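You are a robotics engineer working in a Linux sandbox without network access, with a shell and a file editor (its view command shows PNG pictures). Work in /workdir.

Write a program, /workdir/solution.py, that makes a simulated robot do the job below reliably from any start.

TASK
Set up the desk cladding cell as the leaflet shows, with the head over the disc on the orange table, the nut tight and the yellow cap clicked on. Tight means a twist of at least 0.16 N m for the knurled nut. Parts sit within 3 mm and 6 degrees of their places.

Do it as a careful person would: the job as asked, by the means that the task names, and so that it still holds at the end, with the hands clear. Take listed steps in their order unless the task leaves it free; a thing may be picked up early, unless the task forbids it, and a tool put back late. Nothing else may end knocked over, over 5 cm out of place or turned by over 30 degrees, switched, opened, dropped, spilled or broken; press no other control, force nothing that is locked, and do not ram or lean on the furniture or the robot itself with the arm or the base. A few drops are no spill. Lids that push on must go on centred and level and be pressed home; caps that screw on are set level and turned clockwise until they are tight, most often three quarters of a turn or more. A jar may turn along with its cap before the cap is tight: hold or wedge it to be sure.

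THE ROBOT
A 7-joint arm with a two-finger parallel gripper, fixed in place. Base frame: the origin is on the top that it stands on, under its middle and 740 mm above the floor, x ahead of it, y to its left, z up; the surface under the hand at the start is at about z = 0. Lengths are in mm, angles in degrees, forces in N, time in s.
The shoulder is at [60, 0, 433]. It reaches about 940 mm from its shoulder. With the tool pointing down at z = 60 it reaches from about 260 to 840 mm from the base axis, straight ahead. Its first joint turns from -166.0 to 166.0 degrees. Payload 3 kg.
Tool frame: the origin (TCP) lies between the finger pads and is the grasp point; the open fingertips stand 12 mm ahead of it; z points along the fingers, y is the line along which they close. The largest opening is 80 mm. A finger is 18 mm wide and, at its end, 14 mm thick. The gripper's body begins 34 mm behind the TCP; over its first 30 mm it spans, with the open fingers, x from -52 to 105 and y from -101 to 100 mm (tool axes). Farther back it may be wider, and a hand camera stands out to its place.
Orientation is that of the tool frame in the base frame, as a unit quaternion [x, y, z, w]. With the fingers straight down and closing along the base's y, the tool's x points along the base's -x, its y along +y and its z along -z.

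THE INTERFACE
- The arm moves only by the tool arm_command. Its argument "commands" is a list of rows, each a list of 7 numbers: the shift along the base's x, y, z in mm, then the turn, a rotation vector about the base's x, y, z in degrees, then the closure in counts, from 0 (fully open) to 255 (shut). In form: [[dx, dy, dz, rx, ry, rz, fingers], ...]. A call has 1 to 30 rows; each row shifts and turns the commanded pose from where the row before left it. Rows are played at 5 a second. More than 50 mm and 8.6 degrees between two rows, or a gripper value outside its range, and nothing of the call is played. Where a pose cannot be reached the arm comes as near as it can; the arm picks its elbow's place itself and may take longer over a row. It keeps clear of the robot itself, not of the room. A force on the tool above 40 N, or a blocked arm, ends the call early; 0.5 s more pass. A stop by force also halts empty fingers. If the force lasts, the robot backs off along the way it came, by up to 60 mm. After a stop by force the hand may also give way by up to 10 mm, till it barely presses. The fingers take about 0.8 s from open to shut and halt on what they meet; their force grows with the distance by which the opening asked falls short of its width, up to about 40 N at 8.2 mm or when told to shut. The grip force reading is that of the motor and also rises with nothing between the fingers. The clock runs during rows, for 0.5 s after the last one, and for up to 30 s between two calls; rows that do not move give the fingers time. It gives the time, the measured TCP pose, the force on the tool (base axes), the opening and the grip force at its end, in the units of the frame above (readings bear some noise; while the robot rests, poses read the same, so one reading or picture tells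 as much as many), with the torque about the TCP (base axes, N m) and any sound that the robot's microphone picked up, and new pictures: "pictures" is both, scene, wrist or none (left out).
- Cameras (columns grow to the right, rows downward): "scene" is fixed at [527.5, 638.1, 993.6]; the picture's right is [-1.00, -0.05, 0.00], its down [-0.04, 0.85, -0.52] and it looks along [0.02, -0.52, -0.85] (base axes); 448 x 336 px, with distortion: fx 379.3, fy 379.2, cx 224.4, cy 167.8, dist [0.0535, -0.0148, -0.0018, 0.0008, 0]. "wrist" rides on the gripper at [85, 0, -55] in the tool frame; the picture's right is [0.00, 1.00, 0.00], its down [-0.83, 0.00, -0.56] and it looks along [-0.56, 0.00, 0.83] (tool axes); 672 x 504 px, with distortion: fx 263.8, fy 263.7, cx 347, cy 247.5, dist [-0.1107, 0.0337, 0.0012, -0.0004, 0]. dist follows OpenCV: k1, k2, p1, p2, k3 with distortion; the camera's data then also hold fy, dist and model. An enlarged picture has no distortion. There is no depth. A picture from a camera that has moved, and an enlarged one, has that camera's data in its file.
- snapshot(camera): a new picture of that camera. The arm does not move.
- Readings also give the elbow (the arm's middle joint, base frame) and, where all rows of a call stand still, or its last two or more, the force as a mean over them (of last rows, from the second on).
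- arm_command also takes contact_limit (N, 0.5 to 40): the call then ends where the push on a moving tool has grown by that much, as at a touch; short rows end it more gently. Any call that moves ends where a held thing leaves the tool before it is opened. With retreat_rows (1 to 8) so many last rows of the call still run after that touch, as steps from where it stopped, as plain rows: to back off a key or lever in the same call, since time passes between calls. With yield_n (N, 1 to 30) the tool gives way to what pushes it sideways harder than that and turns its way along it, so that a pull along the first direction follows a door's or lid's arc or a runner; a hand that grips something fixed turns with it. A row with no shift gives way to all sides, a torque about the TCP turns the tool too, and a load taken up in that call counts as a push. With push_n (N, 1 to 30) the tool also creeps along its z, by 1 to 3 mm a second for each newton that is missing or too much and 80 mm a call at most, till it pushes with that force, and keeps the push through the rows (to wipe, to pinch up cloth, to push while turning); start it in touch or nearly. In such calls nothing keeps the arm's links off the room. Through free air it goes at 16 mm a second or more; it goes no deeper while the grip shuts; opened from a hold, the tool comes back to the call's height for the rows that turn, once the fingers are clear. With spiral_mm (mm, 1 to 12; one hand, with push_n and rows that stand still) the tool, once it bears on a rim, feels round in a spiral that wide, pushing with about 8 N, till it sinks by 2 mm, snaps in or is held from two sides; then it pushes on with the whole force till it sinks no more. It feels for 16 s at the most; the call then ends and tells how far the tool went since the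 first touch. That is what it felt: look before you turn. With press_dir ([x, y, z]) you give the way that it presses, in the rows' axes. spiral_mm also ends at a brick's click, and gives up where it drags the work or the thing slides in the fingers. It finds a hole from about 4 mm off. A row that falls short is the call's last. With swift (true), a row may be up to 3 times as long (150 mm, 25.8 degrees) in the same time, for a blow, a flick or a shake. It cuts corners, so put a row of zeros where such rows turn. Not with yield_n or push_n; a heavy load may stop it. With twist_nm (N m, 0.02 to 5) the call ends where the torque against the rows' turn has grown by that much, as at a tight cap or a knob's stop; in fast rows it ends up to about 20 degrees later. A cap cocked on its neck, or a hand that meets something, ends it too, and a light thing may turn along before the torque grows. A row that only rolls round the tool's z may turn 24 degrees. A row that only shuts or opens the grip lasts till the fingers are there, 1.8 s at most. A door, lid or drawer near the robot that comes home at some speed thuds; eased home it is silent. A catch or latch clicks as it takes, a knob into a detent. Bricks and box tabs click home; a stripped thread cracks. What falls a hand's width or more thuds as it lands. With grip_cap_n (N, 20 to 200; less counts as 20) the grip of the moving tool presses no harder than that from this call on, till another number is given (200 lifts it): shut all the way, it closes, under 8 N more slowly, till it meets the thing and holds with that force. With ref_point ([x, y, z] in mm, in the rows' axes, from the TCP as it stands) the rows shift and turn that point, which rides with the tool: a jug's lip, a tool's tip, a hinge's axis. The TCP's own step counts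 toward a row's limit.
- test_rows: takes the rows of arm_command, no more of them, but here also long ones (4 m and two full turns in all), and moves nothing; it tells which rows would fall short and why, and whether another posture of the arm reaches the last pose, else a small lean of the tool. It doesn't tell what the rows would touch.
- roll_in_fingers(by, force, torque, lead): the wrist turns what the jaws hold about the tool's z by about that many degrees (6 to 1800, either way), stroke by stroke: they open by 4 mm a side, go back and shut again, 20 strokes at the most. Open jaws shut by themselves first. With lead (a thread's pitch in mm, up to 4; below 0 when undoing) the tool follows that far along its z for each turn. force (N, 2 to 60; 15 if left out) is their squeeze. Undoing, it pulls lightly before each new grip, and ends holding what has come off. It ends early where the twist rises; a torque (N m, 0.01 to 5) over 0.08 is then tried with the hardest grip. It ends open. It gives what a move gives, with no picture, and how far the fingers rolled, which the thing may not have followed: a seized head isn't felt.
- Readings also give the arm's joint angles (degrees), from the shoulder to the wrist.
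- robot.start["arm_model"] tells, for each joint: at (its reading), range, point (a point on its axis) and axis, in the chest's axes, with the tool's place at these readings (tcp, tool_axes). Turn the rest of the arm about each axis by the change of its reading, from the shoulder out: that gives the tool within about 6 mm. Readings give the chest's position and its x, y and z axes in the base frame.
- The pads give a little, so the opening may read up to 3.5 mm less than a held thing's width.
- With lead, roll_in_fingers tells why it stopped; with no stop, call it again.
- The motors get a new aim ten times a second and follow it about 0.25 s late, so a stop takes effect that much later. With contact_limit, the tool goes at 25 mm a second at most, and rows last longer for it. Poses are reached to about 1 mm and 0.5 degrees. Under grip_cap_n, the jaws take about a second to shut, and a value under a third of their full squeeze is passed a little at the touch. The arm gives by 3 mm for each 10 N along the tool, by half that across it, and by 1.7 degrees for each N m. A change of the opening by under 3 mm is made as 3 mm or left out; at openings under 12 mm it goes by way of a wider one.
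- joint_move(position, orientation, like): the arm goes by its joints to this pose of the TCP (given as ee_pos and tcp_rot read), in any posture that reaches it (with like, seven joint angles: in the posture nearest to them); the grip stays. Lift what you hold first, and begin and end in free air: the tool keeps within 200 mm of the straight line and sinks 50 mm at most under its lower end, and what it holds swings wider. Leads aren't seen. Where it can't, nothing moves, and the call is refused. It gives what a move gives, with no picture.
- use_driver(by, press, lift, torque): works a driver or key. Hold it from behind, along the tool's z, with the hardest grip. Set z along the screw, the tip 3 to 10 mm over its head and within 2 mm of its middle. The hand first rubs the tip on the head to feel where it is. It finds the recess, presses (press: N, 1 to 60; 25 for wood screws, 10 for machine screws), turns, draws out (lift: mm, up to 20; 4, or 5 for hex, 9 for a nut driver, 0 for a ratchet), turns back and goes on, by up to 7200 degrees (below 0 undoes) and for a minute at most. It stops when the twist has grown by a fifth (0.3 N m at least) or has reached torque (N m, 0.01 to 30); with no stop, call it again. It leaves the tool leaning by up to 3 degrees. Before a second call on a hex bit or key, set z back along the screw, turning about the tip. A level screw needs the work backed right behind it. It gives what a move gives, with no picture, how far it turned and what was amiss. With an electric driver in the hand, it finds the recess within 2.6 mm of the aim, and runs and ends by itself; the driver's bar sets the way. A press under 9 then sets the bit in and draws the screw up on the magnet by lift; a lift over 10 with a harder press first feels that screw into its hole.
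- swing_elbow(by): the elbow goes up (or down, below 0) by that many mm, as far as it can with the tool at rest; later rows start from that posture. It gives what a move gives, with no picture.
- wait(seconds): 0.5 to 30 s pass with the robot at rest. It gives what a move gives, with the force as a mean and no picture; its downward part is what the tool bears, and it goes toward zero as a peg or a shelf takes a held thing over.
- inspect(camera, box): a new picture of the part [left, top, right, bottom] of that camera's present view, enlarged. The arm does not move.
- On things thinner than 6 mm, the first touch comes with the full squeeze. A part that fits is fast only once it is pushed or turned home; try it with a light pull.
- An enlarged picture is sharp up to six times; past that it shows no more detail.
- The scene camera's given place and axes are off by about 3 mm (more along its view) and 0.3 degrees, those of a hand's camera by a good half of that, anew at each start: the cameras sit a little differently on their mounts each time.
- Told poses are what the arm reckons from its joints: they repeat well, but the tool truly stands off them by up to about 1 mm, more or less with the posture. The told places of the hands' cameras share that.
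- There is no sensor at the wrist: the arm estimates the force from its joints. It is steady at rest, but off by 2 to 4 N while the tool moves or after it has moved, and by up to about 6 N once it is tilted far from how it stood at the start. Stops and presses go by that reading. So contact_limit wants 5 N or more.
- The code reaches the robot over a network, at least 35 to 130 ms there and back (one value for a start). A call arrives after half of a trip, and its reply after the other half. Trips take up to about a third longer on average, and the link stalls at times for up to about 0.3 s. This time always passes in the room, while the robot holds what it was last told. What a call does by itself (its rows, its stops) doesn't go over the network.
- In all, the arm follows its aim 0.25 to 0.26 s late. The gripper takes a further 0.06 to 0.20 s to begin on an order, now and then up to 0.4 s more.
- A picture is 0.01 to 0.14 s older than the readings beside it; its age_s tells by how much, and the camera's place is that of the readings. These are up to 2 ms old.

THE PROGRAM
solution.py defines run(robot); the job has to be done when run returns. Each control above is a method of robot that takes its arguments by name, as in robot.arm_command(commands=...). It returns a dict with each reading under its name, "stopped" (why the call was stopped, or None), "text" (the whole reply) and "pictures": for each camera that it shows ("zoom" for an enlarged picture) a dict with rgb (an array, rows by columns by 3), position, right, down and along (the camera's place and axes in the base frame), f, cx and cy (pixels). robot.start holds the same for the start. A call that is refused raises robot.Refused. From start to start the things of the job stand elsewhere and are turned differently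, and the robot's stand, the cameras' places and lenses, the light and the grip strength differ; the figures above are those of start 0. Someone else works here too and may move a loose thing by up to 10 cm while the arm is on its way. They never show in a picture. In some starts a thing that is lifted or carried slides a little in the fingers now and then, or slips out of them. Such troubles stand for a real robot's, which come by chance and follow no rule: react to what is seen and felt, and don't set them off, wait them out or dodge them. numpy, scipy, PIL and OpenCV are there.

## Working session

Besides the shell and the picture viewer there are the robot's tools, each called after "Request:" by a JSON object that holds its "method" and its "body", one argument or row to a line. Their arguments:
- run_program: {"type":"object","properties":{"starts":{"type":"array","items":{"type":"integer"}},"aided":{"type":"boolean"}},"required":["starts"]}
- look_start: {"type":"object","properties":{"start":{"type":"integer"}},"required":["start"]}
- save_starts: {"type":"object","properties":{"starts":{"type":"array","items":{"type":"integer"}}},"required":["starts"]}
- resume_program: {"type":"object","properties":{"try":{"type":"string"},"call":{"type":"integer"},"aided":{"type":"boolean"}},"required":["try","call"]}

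Start 0 reads:
time: 0.0
ee_pos: [483.7, -152.7, 410.3]
tcp_rot: [-0.001, 1.0, -0.001, 0.001]
force: [0.0, 0.0, 0.0]
moment: [0.0, 0.0, 0.0]
opening: 79.9
grip_force: 0.0
joint angles: [-2.0, -16.1, -17.2, 138.7, -5.6, 56.7, -15.5]
elbow: [46.9, -24.2, 758.1]
chest position: [-0.1, -0.1, 432.8]
chest axes: [[1.0, 0.0004, 0.0], [-0.0004, 1.0, 0.0], [0.0, 0.0, 1.0]]
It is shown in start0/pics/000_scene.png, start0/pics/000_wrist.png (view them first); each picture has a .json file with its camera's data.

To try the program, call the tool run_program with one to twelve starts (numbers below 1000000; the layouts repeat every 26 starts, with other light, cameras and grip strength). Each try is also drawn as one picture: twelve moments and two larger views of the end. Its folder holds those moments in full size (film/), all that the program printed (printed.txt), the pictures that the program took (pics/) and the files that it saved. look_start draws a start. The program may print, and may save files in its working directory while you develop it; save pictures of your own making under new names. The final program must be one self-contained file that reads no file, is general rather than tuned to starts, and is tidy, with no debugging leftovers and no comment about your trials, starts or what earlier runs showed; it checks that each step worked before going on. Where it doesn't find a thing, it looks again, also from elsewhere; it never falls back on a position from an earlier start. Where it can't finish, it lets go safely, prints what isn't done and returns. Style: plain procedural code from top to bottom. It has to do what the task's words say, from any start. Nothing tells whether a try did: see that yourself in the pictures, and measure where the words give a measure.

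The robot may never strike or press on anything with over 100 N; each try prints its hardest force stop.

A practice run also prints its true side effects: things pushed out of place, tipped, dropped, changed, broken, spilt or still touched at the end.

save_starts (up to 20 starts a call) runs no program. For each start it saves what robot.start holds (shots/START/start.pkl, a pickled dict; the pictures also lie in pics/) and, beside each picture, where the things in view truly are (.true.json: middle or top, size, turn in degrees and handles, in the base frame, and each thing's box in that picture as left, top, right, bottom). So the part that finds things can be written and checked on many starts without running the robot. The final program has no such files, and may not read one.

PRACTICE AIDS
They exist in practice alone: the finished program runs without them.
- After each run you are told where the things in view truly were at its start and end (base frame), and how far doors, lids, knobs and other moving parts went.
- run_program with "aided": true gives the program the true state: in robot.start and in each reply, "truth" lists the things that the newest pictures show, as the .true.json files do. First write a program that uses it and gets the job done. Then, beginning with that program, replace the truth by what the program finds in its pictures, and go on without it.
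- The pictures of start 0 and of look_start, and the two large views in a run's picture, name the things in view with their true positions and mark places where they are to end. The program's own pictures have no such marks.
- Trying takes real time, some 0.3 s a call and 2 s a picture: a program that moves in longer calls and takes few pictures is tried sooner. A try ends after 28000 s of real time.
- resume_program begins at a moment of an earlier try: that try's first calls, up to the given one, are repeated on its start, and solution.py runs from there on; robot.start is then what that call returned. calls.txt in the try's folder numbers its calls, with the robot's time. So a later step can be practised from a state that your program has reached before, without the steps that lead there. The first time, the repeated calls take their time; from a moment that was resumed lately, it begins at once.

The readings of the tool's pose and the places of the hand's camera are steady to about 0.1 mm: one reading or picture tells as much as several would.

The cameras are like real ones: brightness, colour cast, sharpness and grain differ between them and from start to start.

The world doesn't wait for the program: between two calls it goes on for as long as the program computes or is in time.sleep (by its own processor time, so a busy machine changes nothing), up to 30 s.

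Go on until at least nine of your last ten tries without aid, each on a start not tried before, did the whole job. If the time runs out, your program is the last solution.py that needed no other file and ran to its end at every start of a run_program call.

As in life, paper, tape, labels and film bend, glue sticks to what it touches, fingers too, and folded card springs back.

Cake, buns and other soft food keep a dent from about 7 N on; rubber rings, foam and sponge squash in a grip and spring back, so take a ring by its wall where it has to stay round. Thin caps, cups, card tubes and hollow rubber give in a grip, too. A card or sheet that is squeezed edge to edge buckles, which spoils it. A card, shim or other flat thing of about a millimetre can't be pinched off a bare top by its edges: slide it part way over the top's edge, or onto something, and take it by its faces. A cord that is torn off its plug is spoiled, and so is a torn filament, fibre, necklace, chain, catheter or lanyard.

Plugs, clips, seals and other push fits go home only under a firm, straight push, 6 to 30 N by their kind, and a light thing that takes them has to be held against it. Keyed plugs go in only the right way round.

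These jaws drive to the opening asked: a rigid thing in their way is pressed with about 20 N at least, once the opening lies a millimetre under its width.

```bash
cd /workdir; ls -laR . | head -50; cat start0/pics/*.json; nproc; python3 -c "import cv2, scipy, numpy; print(cv2.__version__, scipy.__version__, numpy.__version__)"
```

```text
.:
total 16
drwxr-xr-x  4 agent agent 4096 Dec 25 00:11 .
drwxr-xr-x 22 root  root  4096 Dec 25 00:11 ..
drwxr-xr-x  2 agent agent 4096 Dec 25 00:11 pics
drwxr-xr-x  3 agent agent 4096 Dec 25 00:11 start0

./pics:
total 8
drwxr-xr-x 2 agent agent 4096 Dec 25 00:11 .
drwxr-xr-x 4 agent agent 4096 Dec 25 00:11 ..

./start0:
total 12
drwxr-xr-x 3 agent agent 4096 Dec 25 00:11 .
drwxr-xr-x 4 agent agent 4096 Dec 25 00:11 ..
drwxr-xr-x 2 agent agent 4096 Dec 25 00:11 pics

./start0/pics:
total 740
drwxr-xr-x 2 agent agent   4096 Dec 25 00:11 .
drwxr-xr-x 3 agent agent   4096 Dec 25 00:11 ..
-rw-r--r-- 1 agent agent    275 Jan  1  1970 000_scene.json
-rw-r--r-- 1 agent agent 212591 Jan  1  1970 000_scene.png
-rw-r--r-- 1 agent agent    274 Jan  1  1970 000_wrist.json
-rw-r--r-- 1 agent agent 527051 Jan  1  1970 000_wrist.png
{"position": [527.5, 638.1, 993.6], "right": [-0.9989, -0.0466, 0.0], "down": [-0.0397, 0.8515, -0.5229], "along": [0.0244, -0.5223, -0.8524], "f": 379.3, "cx": 224.4, "cy": 167.8, "fy": 379.2, "dist": [0.0535, -0.0148, -0.0018, 0.0008, 0], "model": "radial", "age_s": 0.036}{"position": [398.6, -154.0, 464.1], "right": [-0.0015, 1.0, -0.0025], "down": [0.8259, 0.0026, 0.5638], "along": [0.5638, -0.0012, -0.8259], "f": 263.8, "cx": 347.0, "cy": 247.5, "fy": 263.7, "dist": [-0.1107, 0.0337, 0.0012, -0.0004, 0], "model": "radial", "age_s": 0.039}2
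4.12.0 1.16.1 2.3.5
```

View /workdir/start0/pics/000_scene.png

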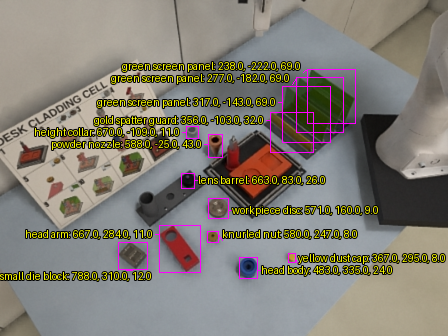

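View /workdir/start0/pics/000_wrist.png

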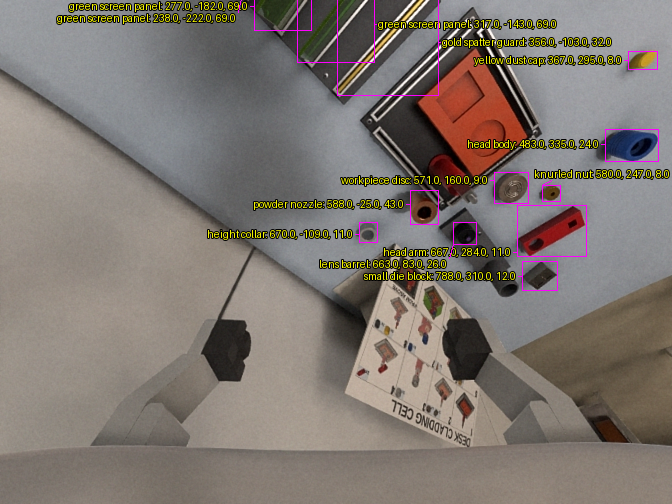

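Request:
{"method": "save_starts", "body": {
  "starts": [0,1,2,3,4,5,6,7,8,9,10,11,12,13,14,15,16,17,18,19]
}}

```text
shots/0: start.pkl, pics/000_scene.true.json, pics/000_wrist.true.json
shots/1: start.pkl, pics/000_scene.true.json, pics/000_wrist.true.json
shots/2: start.pkl, pics/000_scene.true.json, pics/000_wrist.true.json
shots/3: start.pkl, pics/000_scene.true.json, pics/000_wrist.true.json
shots/4: start.pkl, pics/000_scene.true.json, pics/000_wrist.true.json
shots/5: start.pkl, pics/000_scene.true.json, pics/000_wrist.true.json
shots/6: start.pkl, pics/000_scene.true.json, pics/000_wrist.true.json
shots/7: start.pkl, pics/000_scene.true.json, pics/000_wrist.true.json
shots/8: start.pkl, pics/000_scene.true.json, pics/000_wrist.true.json
shots/9: start.pkl, pics/000_scene.true.json, pics/000_wrist.true.json
shots/10: start.pkl, pics/000_scene.true.json, pics/000_wrist.true.json
shots/11: start.pkl, pics/000_scene.true.json, pics/000_wrist.true.json
shots/12: start.pkl, pics/000_scene.true.json, pics/000_wrist.true.json
shots/13: start.pkl, pics/000_scene.true.json, pics/000_wrist.true.json
shots/14: start.pkl, pics/000_scene.true.json, pics/000_wrist.true.json
shots/15: start.pkl, pics/000_scene.true.json, pics/000_wrist.true.json
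shots/16: start.pkl, pics/000_scene.true.json, pics/000_wrist.true.json
shots/17: start.pkl, pics/000_scene.true.json, pics/000_wrist.true.json
shots/18: start.pkl, pics/000_scene.true.json, pics/000_wrist.true.json
shots/19: start.pkl, pics/000_scene.true.json, pics/000_wrist.true.json
```

Request:
{"method": "look_start", "body": {
  "start": 1
}}

```text
time: 0.0
ee_pos: [324.8, 441.5, 365.8]
tcp_rot: [0.0, 1.0, 0.0, 0.0]
force: [0.0, 0.0, 0.0]
moment: [0.0, 0.0, 0.0]
opening: 79.9
grip_force: 0.1
joint angles: [57.8, -1.0, 1.2, 130.0, 0.0, 51.0, 59.0]
elbow: [98.7, 66.0, 750.0]
chest position: [0.1, -0.0, 432.8]
chest axes: [[1.0, 0.0, 0.0], [0.0, 1.0, 0.0], [0.0, 0.0, 1.0]]
pictures: runs/002_start1/pics/000_scene.png, runs/002_start1/pics/000_wrist.png
```

```bash
cd /workdir; ls -R shots/0 runs; cat shots/0/pics/000_scene.true.json; echo; cat shots/0/pics/000_wrist.true.json; python3 -c "
import pickle
s=pickle.load(open('shots/0/start.pkl','rb'))
for k,v in s.items():
    if k=='pictures':
        for c,p in v.items(): print(c,{a:(b if a!='rgb' else b.shape) for a,b in p.items()})
    else: print(k,':',v)
"
```

```text
runs:
002_start1

runs/002_start1:
pics

runs/002_start1/pics:
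000_scene.json
000_scene.png
000_wrist.json
000_wrist.png

shots/0:
pics
start.pkl

shots/0/pics:
000_scene.json
000_scene.png
000_scene.true.json
000_wrist.json
000_wrist.png
000_wrist.true.json
{"time_s": 0.0, "things": [{"name": "workpiece disc", "centre": [571.0, 160.0, 9.0], "size": [56.0, 56.0, 18.0], "yaw": 64.0, "tilt": 0, "foot_top_z": [0.0, 18.0], "box": [208, 198, 228, 218]}, {"name": "small die block", "centre": [788.0, 310.0, 12.0], "size": [44.0, 56.0, 24.0], "yaw": 57.0, "tilt": 0, "foot_top_z": [0.0, 24.0], "box": [118, 242, 147, 269]}, {"name": "height collar", "centre": [670.0, -109.0, 11.0], "size": [34.0, 34.0, 22.0], "yaw": 56.0, "tilt": 0, "foot_top_z": [0.0, 22.0], "box": [186, 126, 198, 138]}, {"name": "head arm", "centre": [667.0, 284.0, 11.0], "size": [44.0, 124.0, 22.0], "yaw": 40.0, "tilt": 0, "foot_top_z": [0.0, 22.0], "box": [159, 225, 200, 272]}, {"name": "powder nozzle", "centre": [588.0, -25.0, 43.0], "size": [42.0, 42.0, 86.0], "yaw": -173.0, "tilt": 0, "foot_top_z": [0.0, 86.0], "box": [208, 134, 222, 157]}, {"name": "head body", "centre": [483.0, 335.0, 24.0], "size": [44.0, 44.0, 48.0], "yaw": 131.0, "tilt": 0, "foot_top_z": [0.0, 48.0], "box": [239, 257, 257, 278]}, {"name": "lens barrel", "centre": [663.0, 83.0, 26.0], "size": [36.0, 36.0, 44.0], "yaw": -135.0, "tilt": 0, "foot_top_z": [4.0, 48.0], "box": [181, 173, 194, 188]}, {"name": "green screen panel", "centre": [277.0, -182.0, 69.0], "size": [170.0, 4.0, 125.0], "yaw": -45.0, "tilt": 0, "foot_top_z": [6.0, 131.0], "box": [296, 77, 343, 132]}, {"name": "green screen panel", "centre": [238.0, -222.0, 69.0], "size": [170.0, 4.0, 125.0], "yaw": -45.0, "tilt": 0, "foot_top_z": [6.0, 131.0], "box": [307, 69, 355, 123]}, {"name": "green screen panel", "centre": [317.0, -143.0, 69.0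], "size": [170.0, 4.0, 125.0], "yaw": -45.0, "tilt": 0, "foot_top_z": [6.0, 131.0], "box": [282, 86, 330, 142]}, {"name": "gold spatter guard", "centre": [356.0, -103.0, 32.0], "size": [170.0, 4.0, 52.0], "yaw": -45.0, "tilt": 0, "foot_top_z": [6.0, 58.0], "box": [270, 112, 313, 152]}, {"name": "knurled nut", "centre": [580.0, 247.0, 8.0], "size": [28.0, 28.0, 15.0], "yaw": -36.0, "tilt": 0, "foot_top_z": [0.0, 15.0], "box": [207, 231, 218, 242]}, {"name": "yellow dust cap", "centre": [367.0, 295.0, 8.0], "size": [19.0, 19.0, 16.0], "yaw": 176.0, "tilt": 0, "foot_top_z": [0.0, 16.0], "box": [288, 253, 295, 262]}]}
{"time_s": 0.0, "things": [{"name": "workpiece disc", "centre": [571.0, 160.0, 9.0], "size": [56.0, 56.0, 18.0], "yaw": 64.0, "tilt": 0, "foot_top_z": [0.0, 18.0], "box": [494, 172, 528, 203]}, {"name": "small die block", "centre": [788.0, 310.0, 12.0], "size": [44.0, 56.0, 24.0], "yaw": 57.0, "tilt": 0, "foot_top_z": [0.0, 24.0], "box": [522, 261, 557, 290]}, {"name": "height collar", "centre": [670.0, -109.0, 11.0], "size": [34.0, 34.0, 22.0], "yaw": 56.0, "tilt": 0, "foot_top_z": [0.0, 22.0], "box": [359, 222, 377, 242]}, {"name": "head arm", "centre": [667.0, 284.0, 11.0], "size": [44.0, 124.0, 22.0], "yaw": 40.0, "tilt": 0, "foot_top_z": [0.0, 22.0], "box": [517, 205, 586, 256]}, {"name": "powder nozzle", "centre": [588.0, -25.0, 43.0], "size": [42.0, 42.0, 86.0], "yaw": -173.0, "tilt": 0, "foot_top_z": [0.0, 86.0], "box": [410, 190, 438, 224]}, {"name": "head body", "centre": [483.0, 335.0, 24.0], "size": [44.0, 44.0, 48.0], "yaw": 131.0, "tilt": 0, "foot_top_z": [0.0, 48.0], "box": [605, 129, 658, 161]}, {"name": "lens barrel", "centre": [663.0, 83.0, 26.0], "size": [36.0, 36.0, 44.0], "yaw": -135.0, "tilt": 0, "foot_top_z": [4.0, 48.0], "box": [453, 222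, 476, 244]}, {"name": "green screen panel", "centre": [277.0, -182.0, 69.0], "size": [170.0, 4.0, 125.0], "yaw": -45.0, "tilt": 0, "foot_top_z": [6.0, 131.0], "box": [254, -13, 311, 30]}, {"name": "green screen panel", "centre": [238.0, -222.0, 69.0], "size": [170.0, 4.0, 125.0], "yaw": -45.0, "tilt": 0, "foot_top_z": [6.0, 131.0], "box": [242, -12, 251, -7]}, {"name": "green screen panel", "centre": [317.0, -143.0, 69.0], "size": [170.0, 4.0, 125.0], "yaw": -45.0, "tilt": 0, "foot_top_z": [6.0, 131.0], "box": [297, -13, 374, 62]}, {"name": "gold spatter guard", "centre": [356.0, -103.0, 32.0], "size": [170.0, 4.0, 52.0], "yaw": -45.0, "tilt": 0, "foot_top_z": [6.0, 58.0], "box": [337, -13, 438, 95]}, {"name": "knurled nut", "centre": [580.0, 247.0, 8.0], "size": [28.0, 28.0, 15.0], "yaw": -36.0, "tilt": 0, "foot_top_z": [0.0, 15.0], "box": [542, 185, 560, 201]}, {"name": "yellow dust cap", "centre": [367.0, 295.0, 8.0], "size": [19.0, 19.0, 16.0], "yaw": 176.0, "tilt": 0, "foot_top_z": [0.0, 16.0], "box": [628, 51, 657, 69]}]}stopped : None
text : time: 0.0
ee_pos: [483.7, -152.7, 410.3]
tcp_rot: [-0.001, 1.0, -0.001, 0.001]
force: [0.0, 0.0, 0.0]
moment: [0.0, 0.0, 0.0]
opening: 79.9
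grip_force: 0.0
joint angles: [-2.0, -16.1, -17.2, 138.7, -5.6, 56.7, -15.5]
elbow: [46.9, -24.2, 758.1]
chest position: [-0.1, -0.1, 432.8]
chest axes: [[1.0, 0.0004, 0.0], [-0.0004, 1.0, 0.0], [0.0, 0.0, 1.0]]
time : 0.0
ee_pos : [483.7, -152.7, 410.3]
tcp_rot : [-0.001, 1.0, -0.001, 0.001]
force : [0.0, 0.0, 0.0]
moment : [0.0, 0.0, 0.0]
opening : 79.9
grip_force : 0.0
joint angles : [-2.0, -16.1, -17.2, 138.7, -5.6, 56.7, -15.5]
elbow : [46.9, -24.2, 758.1]
chest position : [-0.1, -0.1, 432.8]
chest axes : [[1.0, 0.0004, 0.0], [-0.0004, 1.0, 0.0], [0.0, 0.0, 1.0]]
scene {'position': array([527.5, 638.1, 993.6]), 'right': array([-0.9989, -0.0466,  0.    ]), 'down': array([-0.0397,  0.8515, -0.5229]), 'along': array([ 0.0244, -0.5223, -0.8524]), 'f': 379.3, 'cx': 224.4, 'cy': 167.8, 'fy': 379.2, 'dist': array([ 0.0535, -0.0148, -0.0018,  0.0008,  0.    ]), 'model': 'radial', 'age_s': 0.036, 'rgb': (336, 448, 3)}
wrist {'position': array([ 398.6, -154. ,  464.1]), 'right': array([-0.0015,  1.    , -0.0025]), 'down': array([0.8259, 0.0026, 0.5638]), 'along': array([ 0.5638, -0.0012, -0.8259]), 'f': 263.8, 'cx': 347.0, 'cy': 247.5, 'fy': 263.7, 'dist': array([-0.1107,  0.0337,  0.0012, -0.0004,  0.    ]), 'model': 'radial', 'age_s': 0.039, 'rgb': (504, 672, 3)}
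arm_model : {'at': [-1.96, -16.1, -17.19, 138.72, -5.64, 56.69, -15.46], 'range': [[-164.0, 164.0], [-99.0, 99.0], [-164.0, 164.0], [6.0, 174.0], [-164.0, 164.0], [-33.0, 179.0], [-209.0, 119.0]], 'point': [[60.0, 0.0, 0.0], [60.0, 0.0, 0.0], [-27.6, 3.0, 303.6], [47.3, -24.0, 325.5], [398.2, -129.2, 184.1], [398.2, -129.2, 184.1], [483.3, -152.7, 77.3]], 'axis': [[0.0, 0.0, 1.0], [0.0342, 0.9994, 0.0], [-0.2772, 0.0095, 0.9608], [0.3164, 0.9451, 0.082], [0.8068, -0.2227, -0.5472], [0.2659, 0.964, -0.0003], [0.0021, -0.0009, -1.0]], 'slides': [False, False, False, False, False, False, False], 'tcp': [483.5, -152.8, -22.7], 'tool_axes': [[-1.0, -0.0007, -0.0021], [-0.0007, 1.0, -0.0009], [0.0021, -0.0009, -1.0]]}
```

View /workdir/runs/002_start1/pics/000_scene.png

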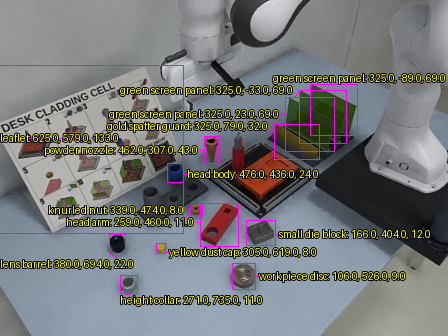

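```bash
cd /workdir; cat > solution.py <<'EOF'
def run(robot):
    r = robot.inspect(camera="scene", box=[0, 60, 200, 240])
    for box in ([0,110,75,185],[60,80,135,155],[110,65,185,140],[20,160,95,235],[80,130,155,205],[120,110,195,185],[200,120,310,230],[120,160,220,235],[260,75,370,175],[185,190,290,290]):
        r = robot.inspect(camera="scene", box=box)
        print({k:(v if k!='rgb' else v.shape) for k,v in r['pictures']['zoom'].items()})
    print(r['text'])
EOF
python3 - <<'EOF'
import json,glob
for i in range(20):
    t=json.load(open(f'/workdir/shots/{i}/pics/000_scene.true.json'))
    print(i, [(x['name'][:8],x['centre'],x['size'],x['yaw']) for x in t['things'] if x['name'] in('gold spatter guard','leaflet','head arm')], len(t['things']))
EOF
```

```text
0 [('head arm', [667.0, 284.0, 11.0], [44.0, 124.0, 22.0], 40.0), ('gold spa', [356.0, -103.0, 32.0], [170.0, 4.0, 52.0], -45.0)] 13
1 [('head arm', [259.0, 460.0, 11.0], [44.0, 124.0, 22.0], -162.0), ('gold spa', [325.0, 79.0, 32.0], [170.0, 4.0, 52.0], 0.0), ('leaflet', [625.0, 579.0, 133.0], [420.0, 193.0, 265.0], -92.0)] 14
2 [('head arm', [692.0, -130.0, 11.0], [44.0, 124.0, 22.0], 156.0), ('gold spa', [79.0, -325.0, 32.0], [170.0, 4.0, 52.0], -90.0)] 13
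3 [('head arm', [428.0, -120.0, 11.0], [44.0, 124.0, 22.0], -93.0), ('gold spa', [229.0, -275.0, 32.0], [170.0, 4.0, 52.0], -90.0)] 13
4 [('head arm', [282.0, 659.0, 11.0], [44.0, 124.0, 22.0], 4.0), ('gold spa', [325.0, 179.0, 32.0], [170.0, 4.0, 52.0], 0.0)] 13
5 [('head arm', [284.0, 589.0, 11.0], [44.0, 124.0, 22.0], 90.0), ('gold spa', [325.0, 79.0, 32.0], [170.0, 4.0, 52.0], 0.0)] 13
6 [('head arm', [664.0, -21.0, 11.0], [44.0, 124.0, 22.0], 144.0), ('gold spa', [392.0, -68.0, 32.0], [170.0, 4.0, 52.0], -45.0)] 13
7 [('head arm', [39.0, 431.0, 11.0], [44.0, 124.0, 22.0], -105.0), ('gold spa', [721.0, 325.0, 32.0], [170.0, 4.0, 52.0], 90.0)] 13
8 [('head arm', [737.0, 245.0, 11.0], [44.0, 124.0, 22.0], -42.0), ('gold spa', [427.0, -32.0, 32.0], [170.0, 4.0, 52.0], -45.0)] 13
9 [('head arm', [300.0, 765.0, 11.0], [44.0, 124.0, 22.0], 132.0), ('gold spa', [275.0, 129.0, 32.0], [170.0, 4.0, 52.0], 0.0)] 13
10 [('head arm', [266.0, 313.0, 11.0], [44.0, 124.0, 22.0], 69.0), ('gold spa', [721.0, 325.0, 32.0], [170.0, 4.0, 52.0], 90.0)] 13
11 [('head arm', [628.0, 151.0, 11.0], [44.0, 124.0, 22.0], -28.0), ('gold spa', [286.0, -174.0, 32.0], [170.0, 4.0, 52.0], -45.0)] 13
12 [('head arm', [703.0, 297.0, 11.0], [44.0, 124.0, 22.0], -44.0), ('gold spa', [356.0, -32.0, 32.0], [170.0, 4.0, 52.0], -45.0)] 13
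13 [('head arm', [325.0, 646.0, 11.0], [44.0, 124.0, 22.0], 14.0), ('gold spa', [325.0, 179.0, 32.0], [170.0, 4.0, 52.0], 0.0)] 13
14 [('head arm', [788.0, 280.0, 11.0], [44.0, 124.0, 22.0], -41.0), ('gold spa', [321.0, -138.0, 32.0], [170.0, 4.0, 52.0], -45.0)] 13
15 [('head arm', [312.0, 654.0, 11.0], [44.0, 124.0, 22.0], -162.0), ('gold spa', [325.0, 79.0, 32.0], [170.0, 4.0, 52.0], 0.0), ('leaflet', [631.0, 569.0, 133.0], [420.0, 193.0, 265.0], -89.0)] 14
16 [('head arm', [598.0, 342.0, 11.0], [44.0, 124.0, 22.0], 105.0), ('gold spa', [321.0, -139.0, 32.0], [170.0, 4.0, 52.0], -45.0)] 13
17 [('head arm', [302.0, 664.0, 11.0], [44.0, 124.0, 22.0], -6.0), ('gold spa', [325.0, 179.0, 32.0], [170.0, 4.0, 52.0], 0.0)] 13
18 [('head arm', [754.0, -58.0, 11.0], [44.0, 124.0, 22.0], -140.0), ('gold spa', [229.0, -275.0, 32.0], [170.0, 4.0, 52.0], -90.0)] 13
19 [('head arm', [282.0, 480.0, 11.0], [44.0, 124.0, 22.0], -10.0), ('gold spa', [325.0, -21.0, 32.0], [170.0, 4.0, 52.0], 0.0), ('leaflet', [624.0, 440.0, 133.0], [420.0, 193.0, 265.0], -90.0)] 14
```

Request:
{"method": "run_program", "body": {
  "starts": [1],
  "aided": true
}}

```text
start 1: the program ran to its end; ended at 1 s after 11 calls; force stops 0; side effects: none; picture: runs/003_start1/film.png
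truly, at the start (base frame, mm): workpiece disc middle [106.0, 526.0, 9.0], turned 58.0 degrees; small die block middle [166.0, 404.0, 12.0], turned -18.0 degrees; height collar middle [271.0, 735.0, 11.0], turned -81.0 degrees; head arm middle [259.0, 460.0, 11.0], turned -162.0 degrees; powder nozzle middle [462.0, 307.0, 43.0], turned 43.0 degrees; head body middle [476.0, 436.0, 24.0], turned -37.0 degrees; lens barrel middle [380.0, 694.0, 22.0], turned -90.0 degrees; green screen panel middle [325.0, -33.0, 69.0], turned 0.0 degrees; green screen panel middle [325.0, -89.0, 69.0], turned 0.0 degrees; green screen panel middle [325.0, 23.0, 69.0], turned 0.0 degrees; gold spatter guard middle [325.0, 79.0, 32.0], turned 0.0 degrees; knurled nut middle [339.0, 474.0, 8.0], turned 155.0 degrees; yellow dust cap middle [305.0, 619.0, 8.0], turned -91.0 degrees; leaflet middle [625.0, 579.0, 133.0], turned -92.0 degrees
truly, at the end (base frame, mm): workpiece disc middle [106.0, 526.0, 9.0], turned 58.0 degrees; small die block middle [166.0, 404.0, 12.0], turned -18.0 degrees; height collar middle [271.0, 735.0, 11.0], turned -81.0 degrees; head arm middle [259.0, 460.0, 11.0], turned -162.0 degrees; powder nozzle middle [462.0, 307.0, 43.0], turned 43.0 degrees; head body middle [476.0, 436.0, 24.0], turned -37.0 degrees; lens barrel middle [380.0, 694.0, 22.0], turned -90.0 degrees; green screen panel middle [325.0, -33.0, 69.0], turned 0.0 degrees; green screen panel middle [325.0, -89.0, 69.0], turned 0.0 degrees; green screen panel middle [325.0, 23.0, 69.0], turned 0.0 degrees; gold spatter guard middle [325.0, 79.0, 32.0], turned 0.0 degrees; knurled nut middle [339.0, 474.0, 8.0], turned 155.0 degrees; yellow dust cap middle [305.0, 619.0, 8.0], turned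 -91.0 degrees; leaflet middle [625.0, 579.0, 133.0], turned -92.0 degrees
 0.4687, -0.7303]), 'along': array([ 0.5313, -0.5011, -0.6831]), 'f': 1881.4, 'cx': 1011.7, 'cy': 255.7, 'age_s': 0.031, 'rgb': (333, 448, 3)}
{'position': array([-263.6,  934.1,  874.5]), 'right': array([-0.6861, -0.7275,  0.    ]), 'down': array([-0.497 ,  0.4687, -0.7303]), 'along': array([ 0.5313, -0.5011, -0.6831]), 'f': 1877.4, 'cx': 785.8, 'cy': 388.9, 'age_s': 0.044, 'rgb': (333, 448, 3)}
{'position': array([-263.6,  934.1,  874.5]), 'right': array([-0.6861, -0.7275,  0.    ]), 'down': array([-0.497 ,  0.4687, -0.7303]), 'along': array([ 0.5313, -0.5011, -0.6831]), 'f': 1877.4, 'cx': 565.2, 'cy': 456.0, 'age_s': 0.038, 'rgb': (333, 448, 3)}
{'position': array([-263.6,  934.1,  874.5]), 'right': array([-0.6861, -0.7275,  0.    ]), 'down': array([-0.497 ,  0.4687, -0.7303]), 'along': array([ 0.5313, -0.5011, -0.6831]), 'f': 1879.4, 'cx': 962.2, 'cy': 34.2, 'age_s': 0.031, 'rgb': (333, 448, 3)}
{'position': array([-263.6,  934.1,  874.5]), 'right': array([-0.6861, -0.7275,  0.    ]), 'down': array([-0.497 ,  0.4687, -0.7303]), 'along': array([ 0.5313, -0.5011, -0.6831]), 'f': 1871.3, 'cx': 696.7, 'cy': 167.3, 'age_s': 0.035, 'rgb': (333, 448, 3)}
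{'position': array([-263.6,  934.1,  874.5]), 'right': array([-0.6861, -0.7275,  0.    ]), 'down': array([-0.497 ,  0.4687, -0.7303]), 'along': array([ 0.5313, -0.5011, -0.6831]), 'f': 1871.3, 'cx': 520.4, 'cy': 256.1, 'age_s': 0.051, 'rgb': (333, 448, 3)}
{'position': array([-263.6,  934.1,  874.5]), 'right': array([-0.6861, -0.7275,  0.    ]), 'down': array([-0.497 ,  0.4687, -0.7303]), 'along': array([ 0.5313, -0.5011, -0.6831]), 'f': 1276.0, 'cx': 131.5, 'cy': 144.5, 'age_s': 0.045, 'rgb': (333, 448, 3)}
{'position': array([-263.6,  934.1,  874.5]), 'right': array([-0.6861, -0.7275,  0.    ]), 'down': array([-0.497 ,  0.4687, -0.7303]), 'along': array([ 0.5313, -0.5011, -0.6831]), 'f': 1871.3, 'cx': 464.9, 'cy': 34.4, 'age_s': 0.028, 'rgb': (333, 448, 3)}
{'position': array([-263.6,  934.1,  874.5]), 'right': array([-0.6861, -0.7275,  0.    ]), 'down': array([-0.497 ,  0.4687, -0.7303]), 'along': array([ 0.5313, -0.5011, -0.6831]), 'f': 1406.5, 'cx': -76.6, 'cy': 308.4, 'age_s': 0.032, 'rgb': (333, 448, 3)}
{'position': array([-263.6,  934.1,  874.5]), 'right': array([-0.6861, -0.7275,  0.    ]), 'down': array([-0.497 ,  0.4687, -0.7303]), 'along': array([ 0.5313, -0.5011, -0.6831]), 'f': 1406.5, 'cx': 180.4, 'cy': -74.1, 'age_s': 0.035, 'rgb': (333, 448, 3)}
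3.34 times; it has an f, cx and cy of its own
```

```bash
cd /workdir; ls -R runs/003_start1; cat runs/003_start1/calls.txt; mkdir -p tmp; cat > mont.py <<'EOF'
import sys, cv2, numpy as np
def mont(files, out, cols=3, scale=1.0, label=True):
    ims=[cv2.imread(f) if isinstance(f,str) else f for f in files]
    ims=[cv2.resize(i,None,fx=scale,fy=scale,interpolation=cv2.INTER_CUBIC if scale>1 else cv2.INTER_AREA) for i in ims]
    h=max(i.shape[0] for i in ims); w=max(i.shape[1] for i in ims)
    rows=(len(ims)+cols-1)//cols
    M=np.zeros((rows*h,cols*w,3),np.uint8)
    for k,i in enumerate(ims):
        y,x=(k//cols)*h,(k%cols)*w
        M[y:y+i.shape[0],x:x+i.shape[1]]=i
        if label and isinstance(files[k],str): cv2.putText(M,'/'.join(files[k].split('/')[-3:]),(x+2,y+12),cv2.FONT_HERSHEY_SIMPLEX,0.4,(255,255,0),1)
    cv2.imwrite(out,M)
if __name__=='__main__':
    mont(sys.argv[4:],sys.argv[1],int(sys.argv[2]),float(sys.argv[3]))
EOF
python3 mont.py tmp/m.png 3 1.3 $(ls runs/003_start1/pics/*zoom*.png | sed -n 2,7p); python3 mont.py tmp/m2.png 2 1.6 $(ls runs/003_start1/pics/*zoom*.png | sed -n 8,11p)
```

```text
runs/003_start1:
calls.txt
film
film.png
pics
printed.txt
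solution.py

runs/003_start1/film:
00_0s.png
01_0s.png
02_0s.png
03_0s.png
04_0s.png
05_0s.png
06_1s.png
07_1s.png
08_1s.png
09_1s.png
10_1s.png
11_1s.png

runs/003_start1/pics:
000_scene.json
000_scene.png
000_wrist.json
000_wrist.png
001_zoom.json
001_zoom.png
002_zoom.json
002_zoom.png
003_zoom.json
003_zoom.png
004_zoom.json
004_zoom.png
005_zoom.json
005_zoom.png
006_zoom.json
006_zoom.png
007_zoom.json
007_zoom.png
008_zoom.json
008_zoom.png
009_zoom.json
009_zoom.png
010_zoom.json
010_zoom.png
011_zoom.json
011_zoom.png
1 0.1 s inspect
2 0.1 s inspect
3 0.2 s inspect
4 0.3 s inspect
5 0.3 s inspect
6 0.4 s inspect
7 0.5 s inspect
8 0.5 s inspect
9 0.6 s inspect
10 0.6 s inspect
11 0.7 s inspect
```

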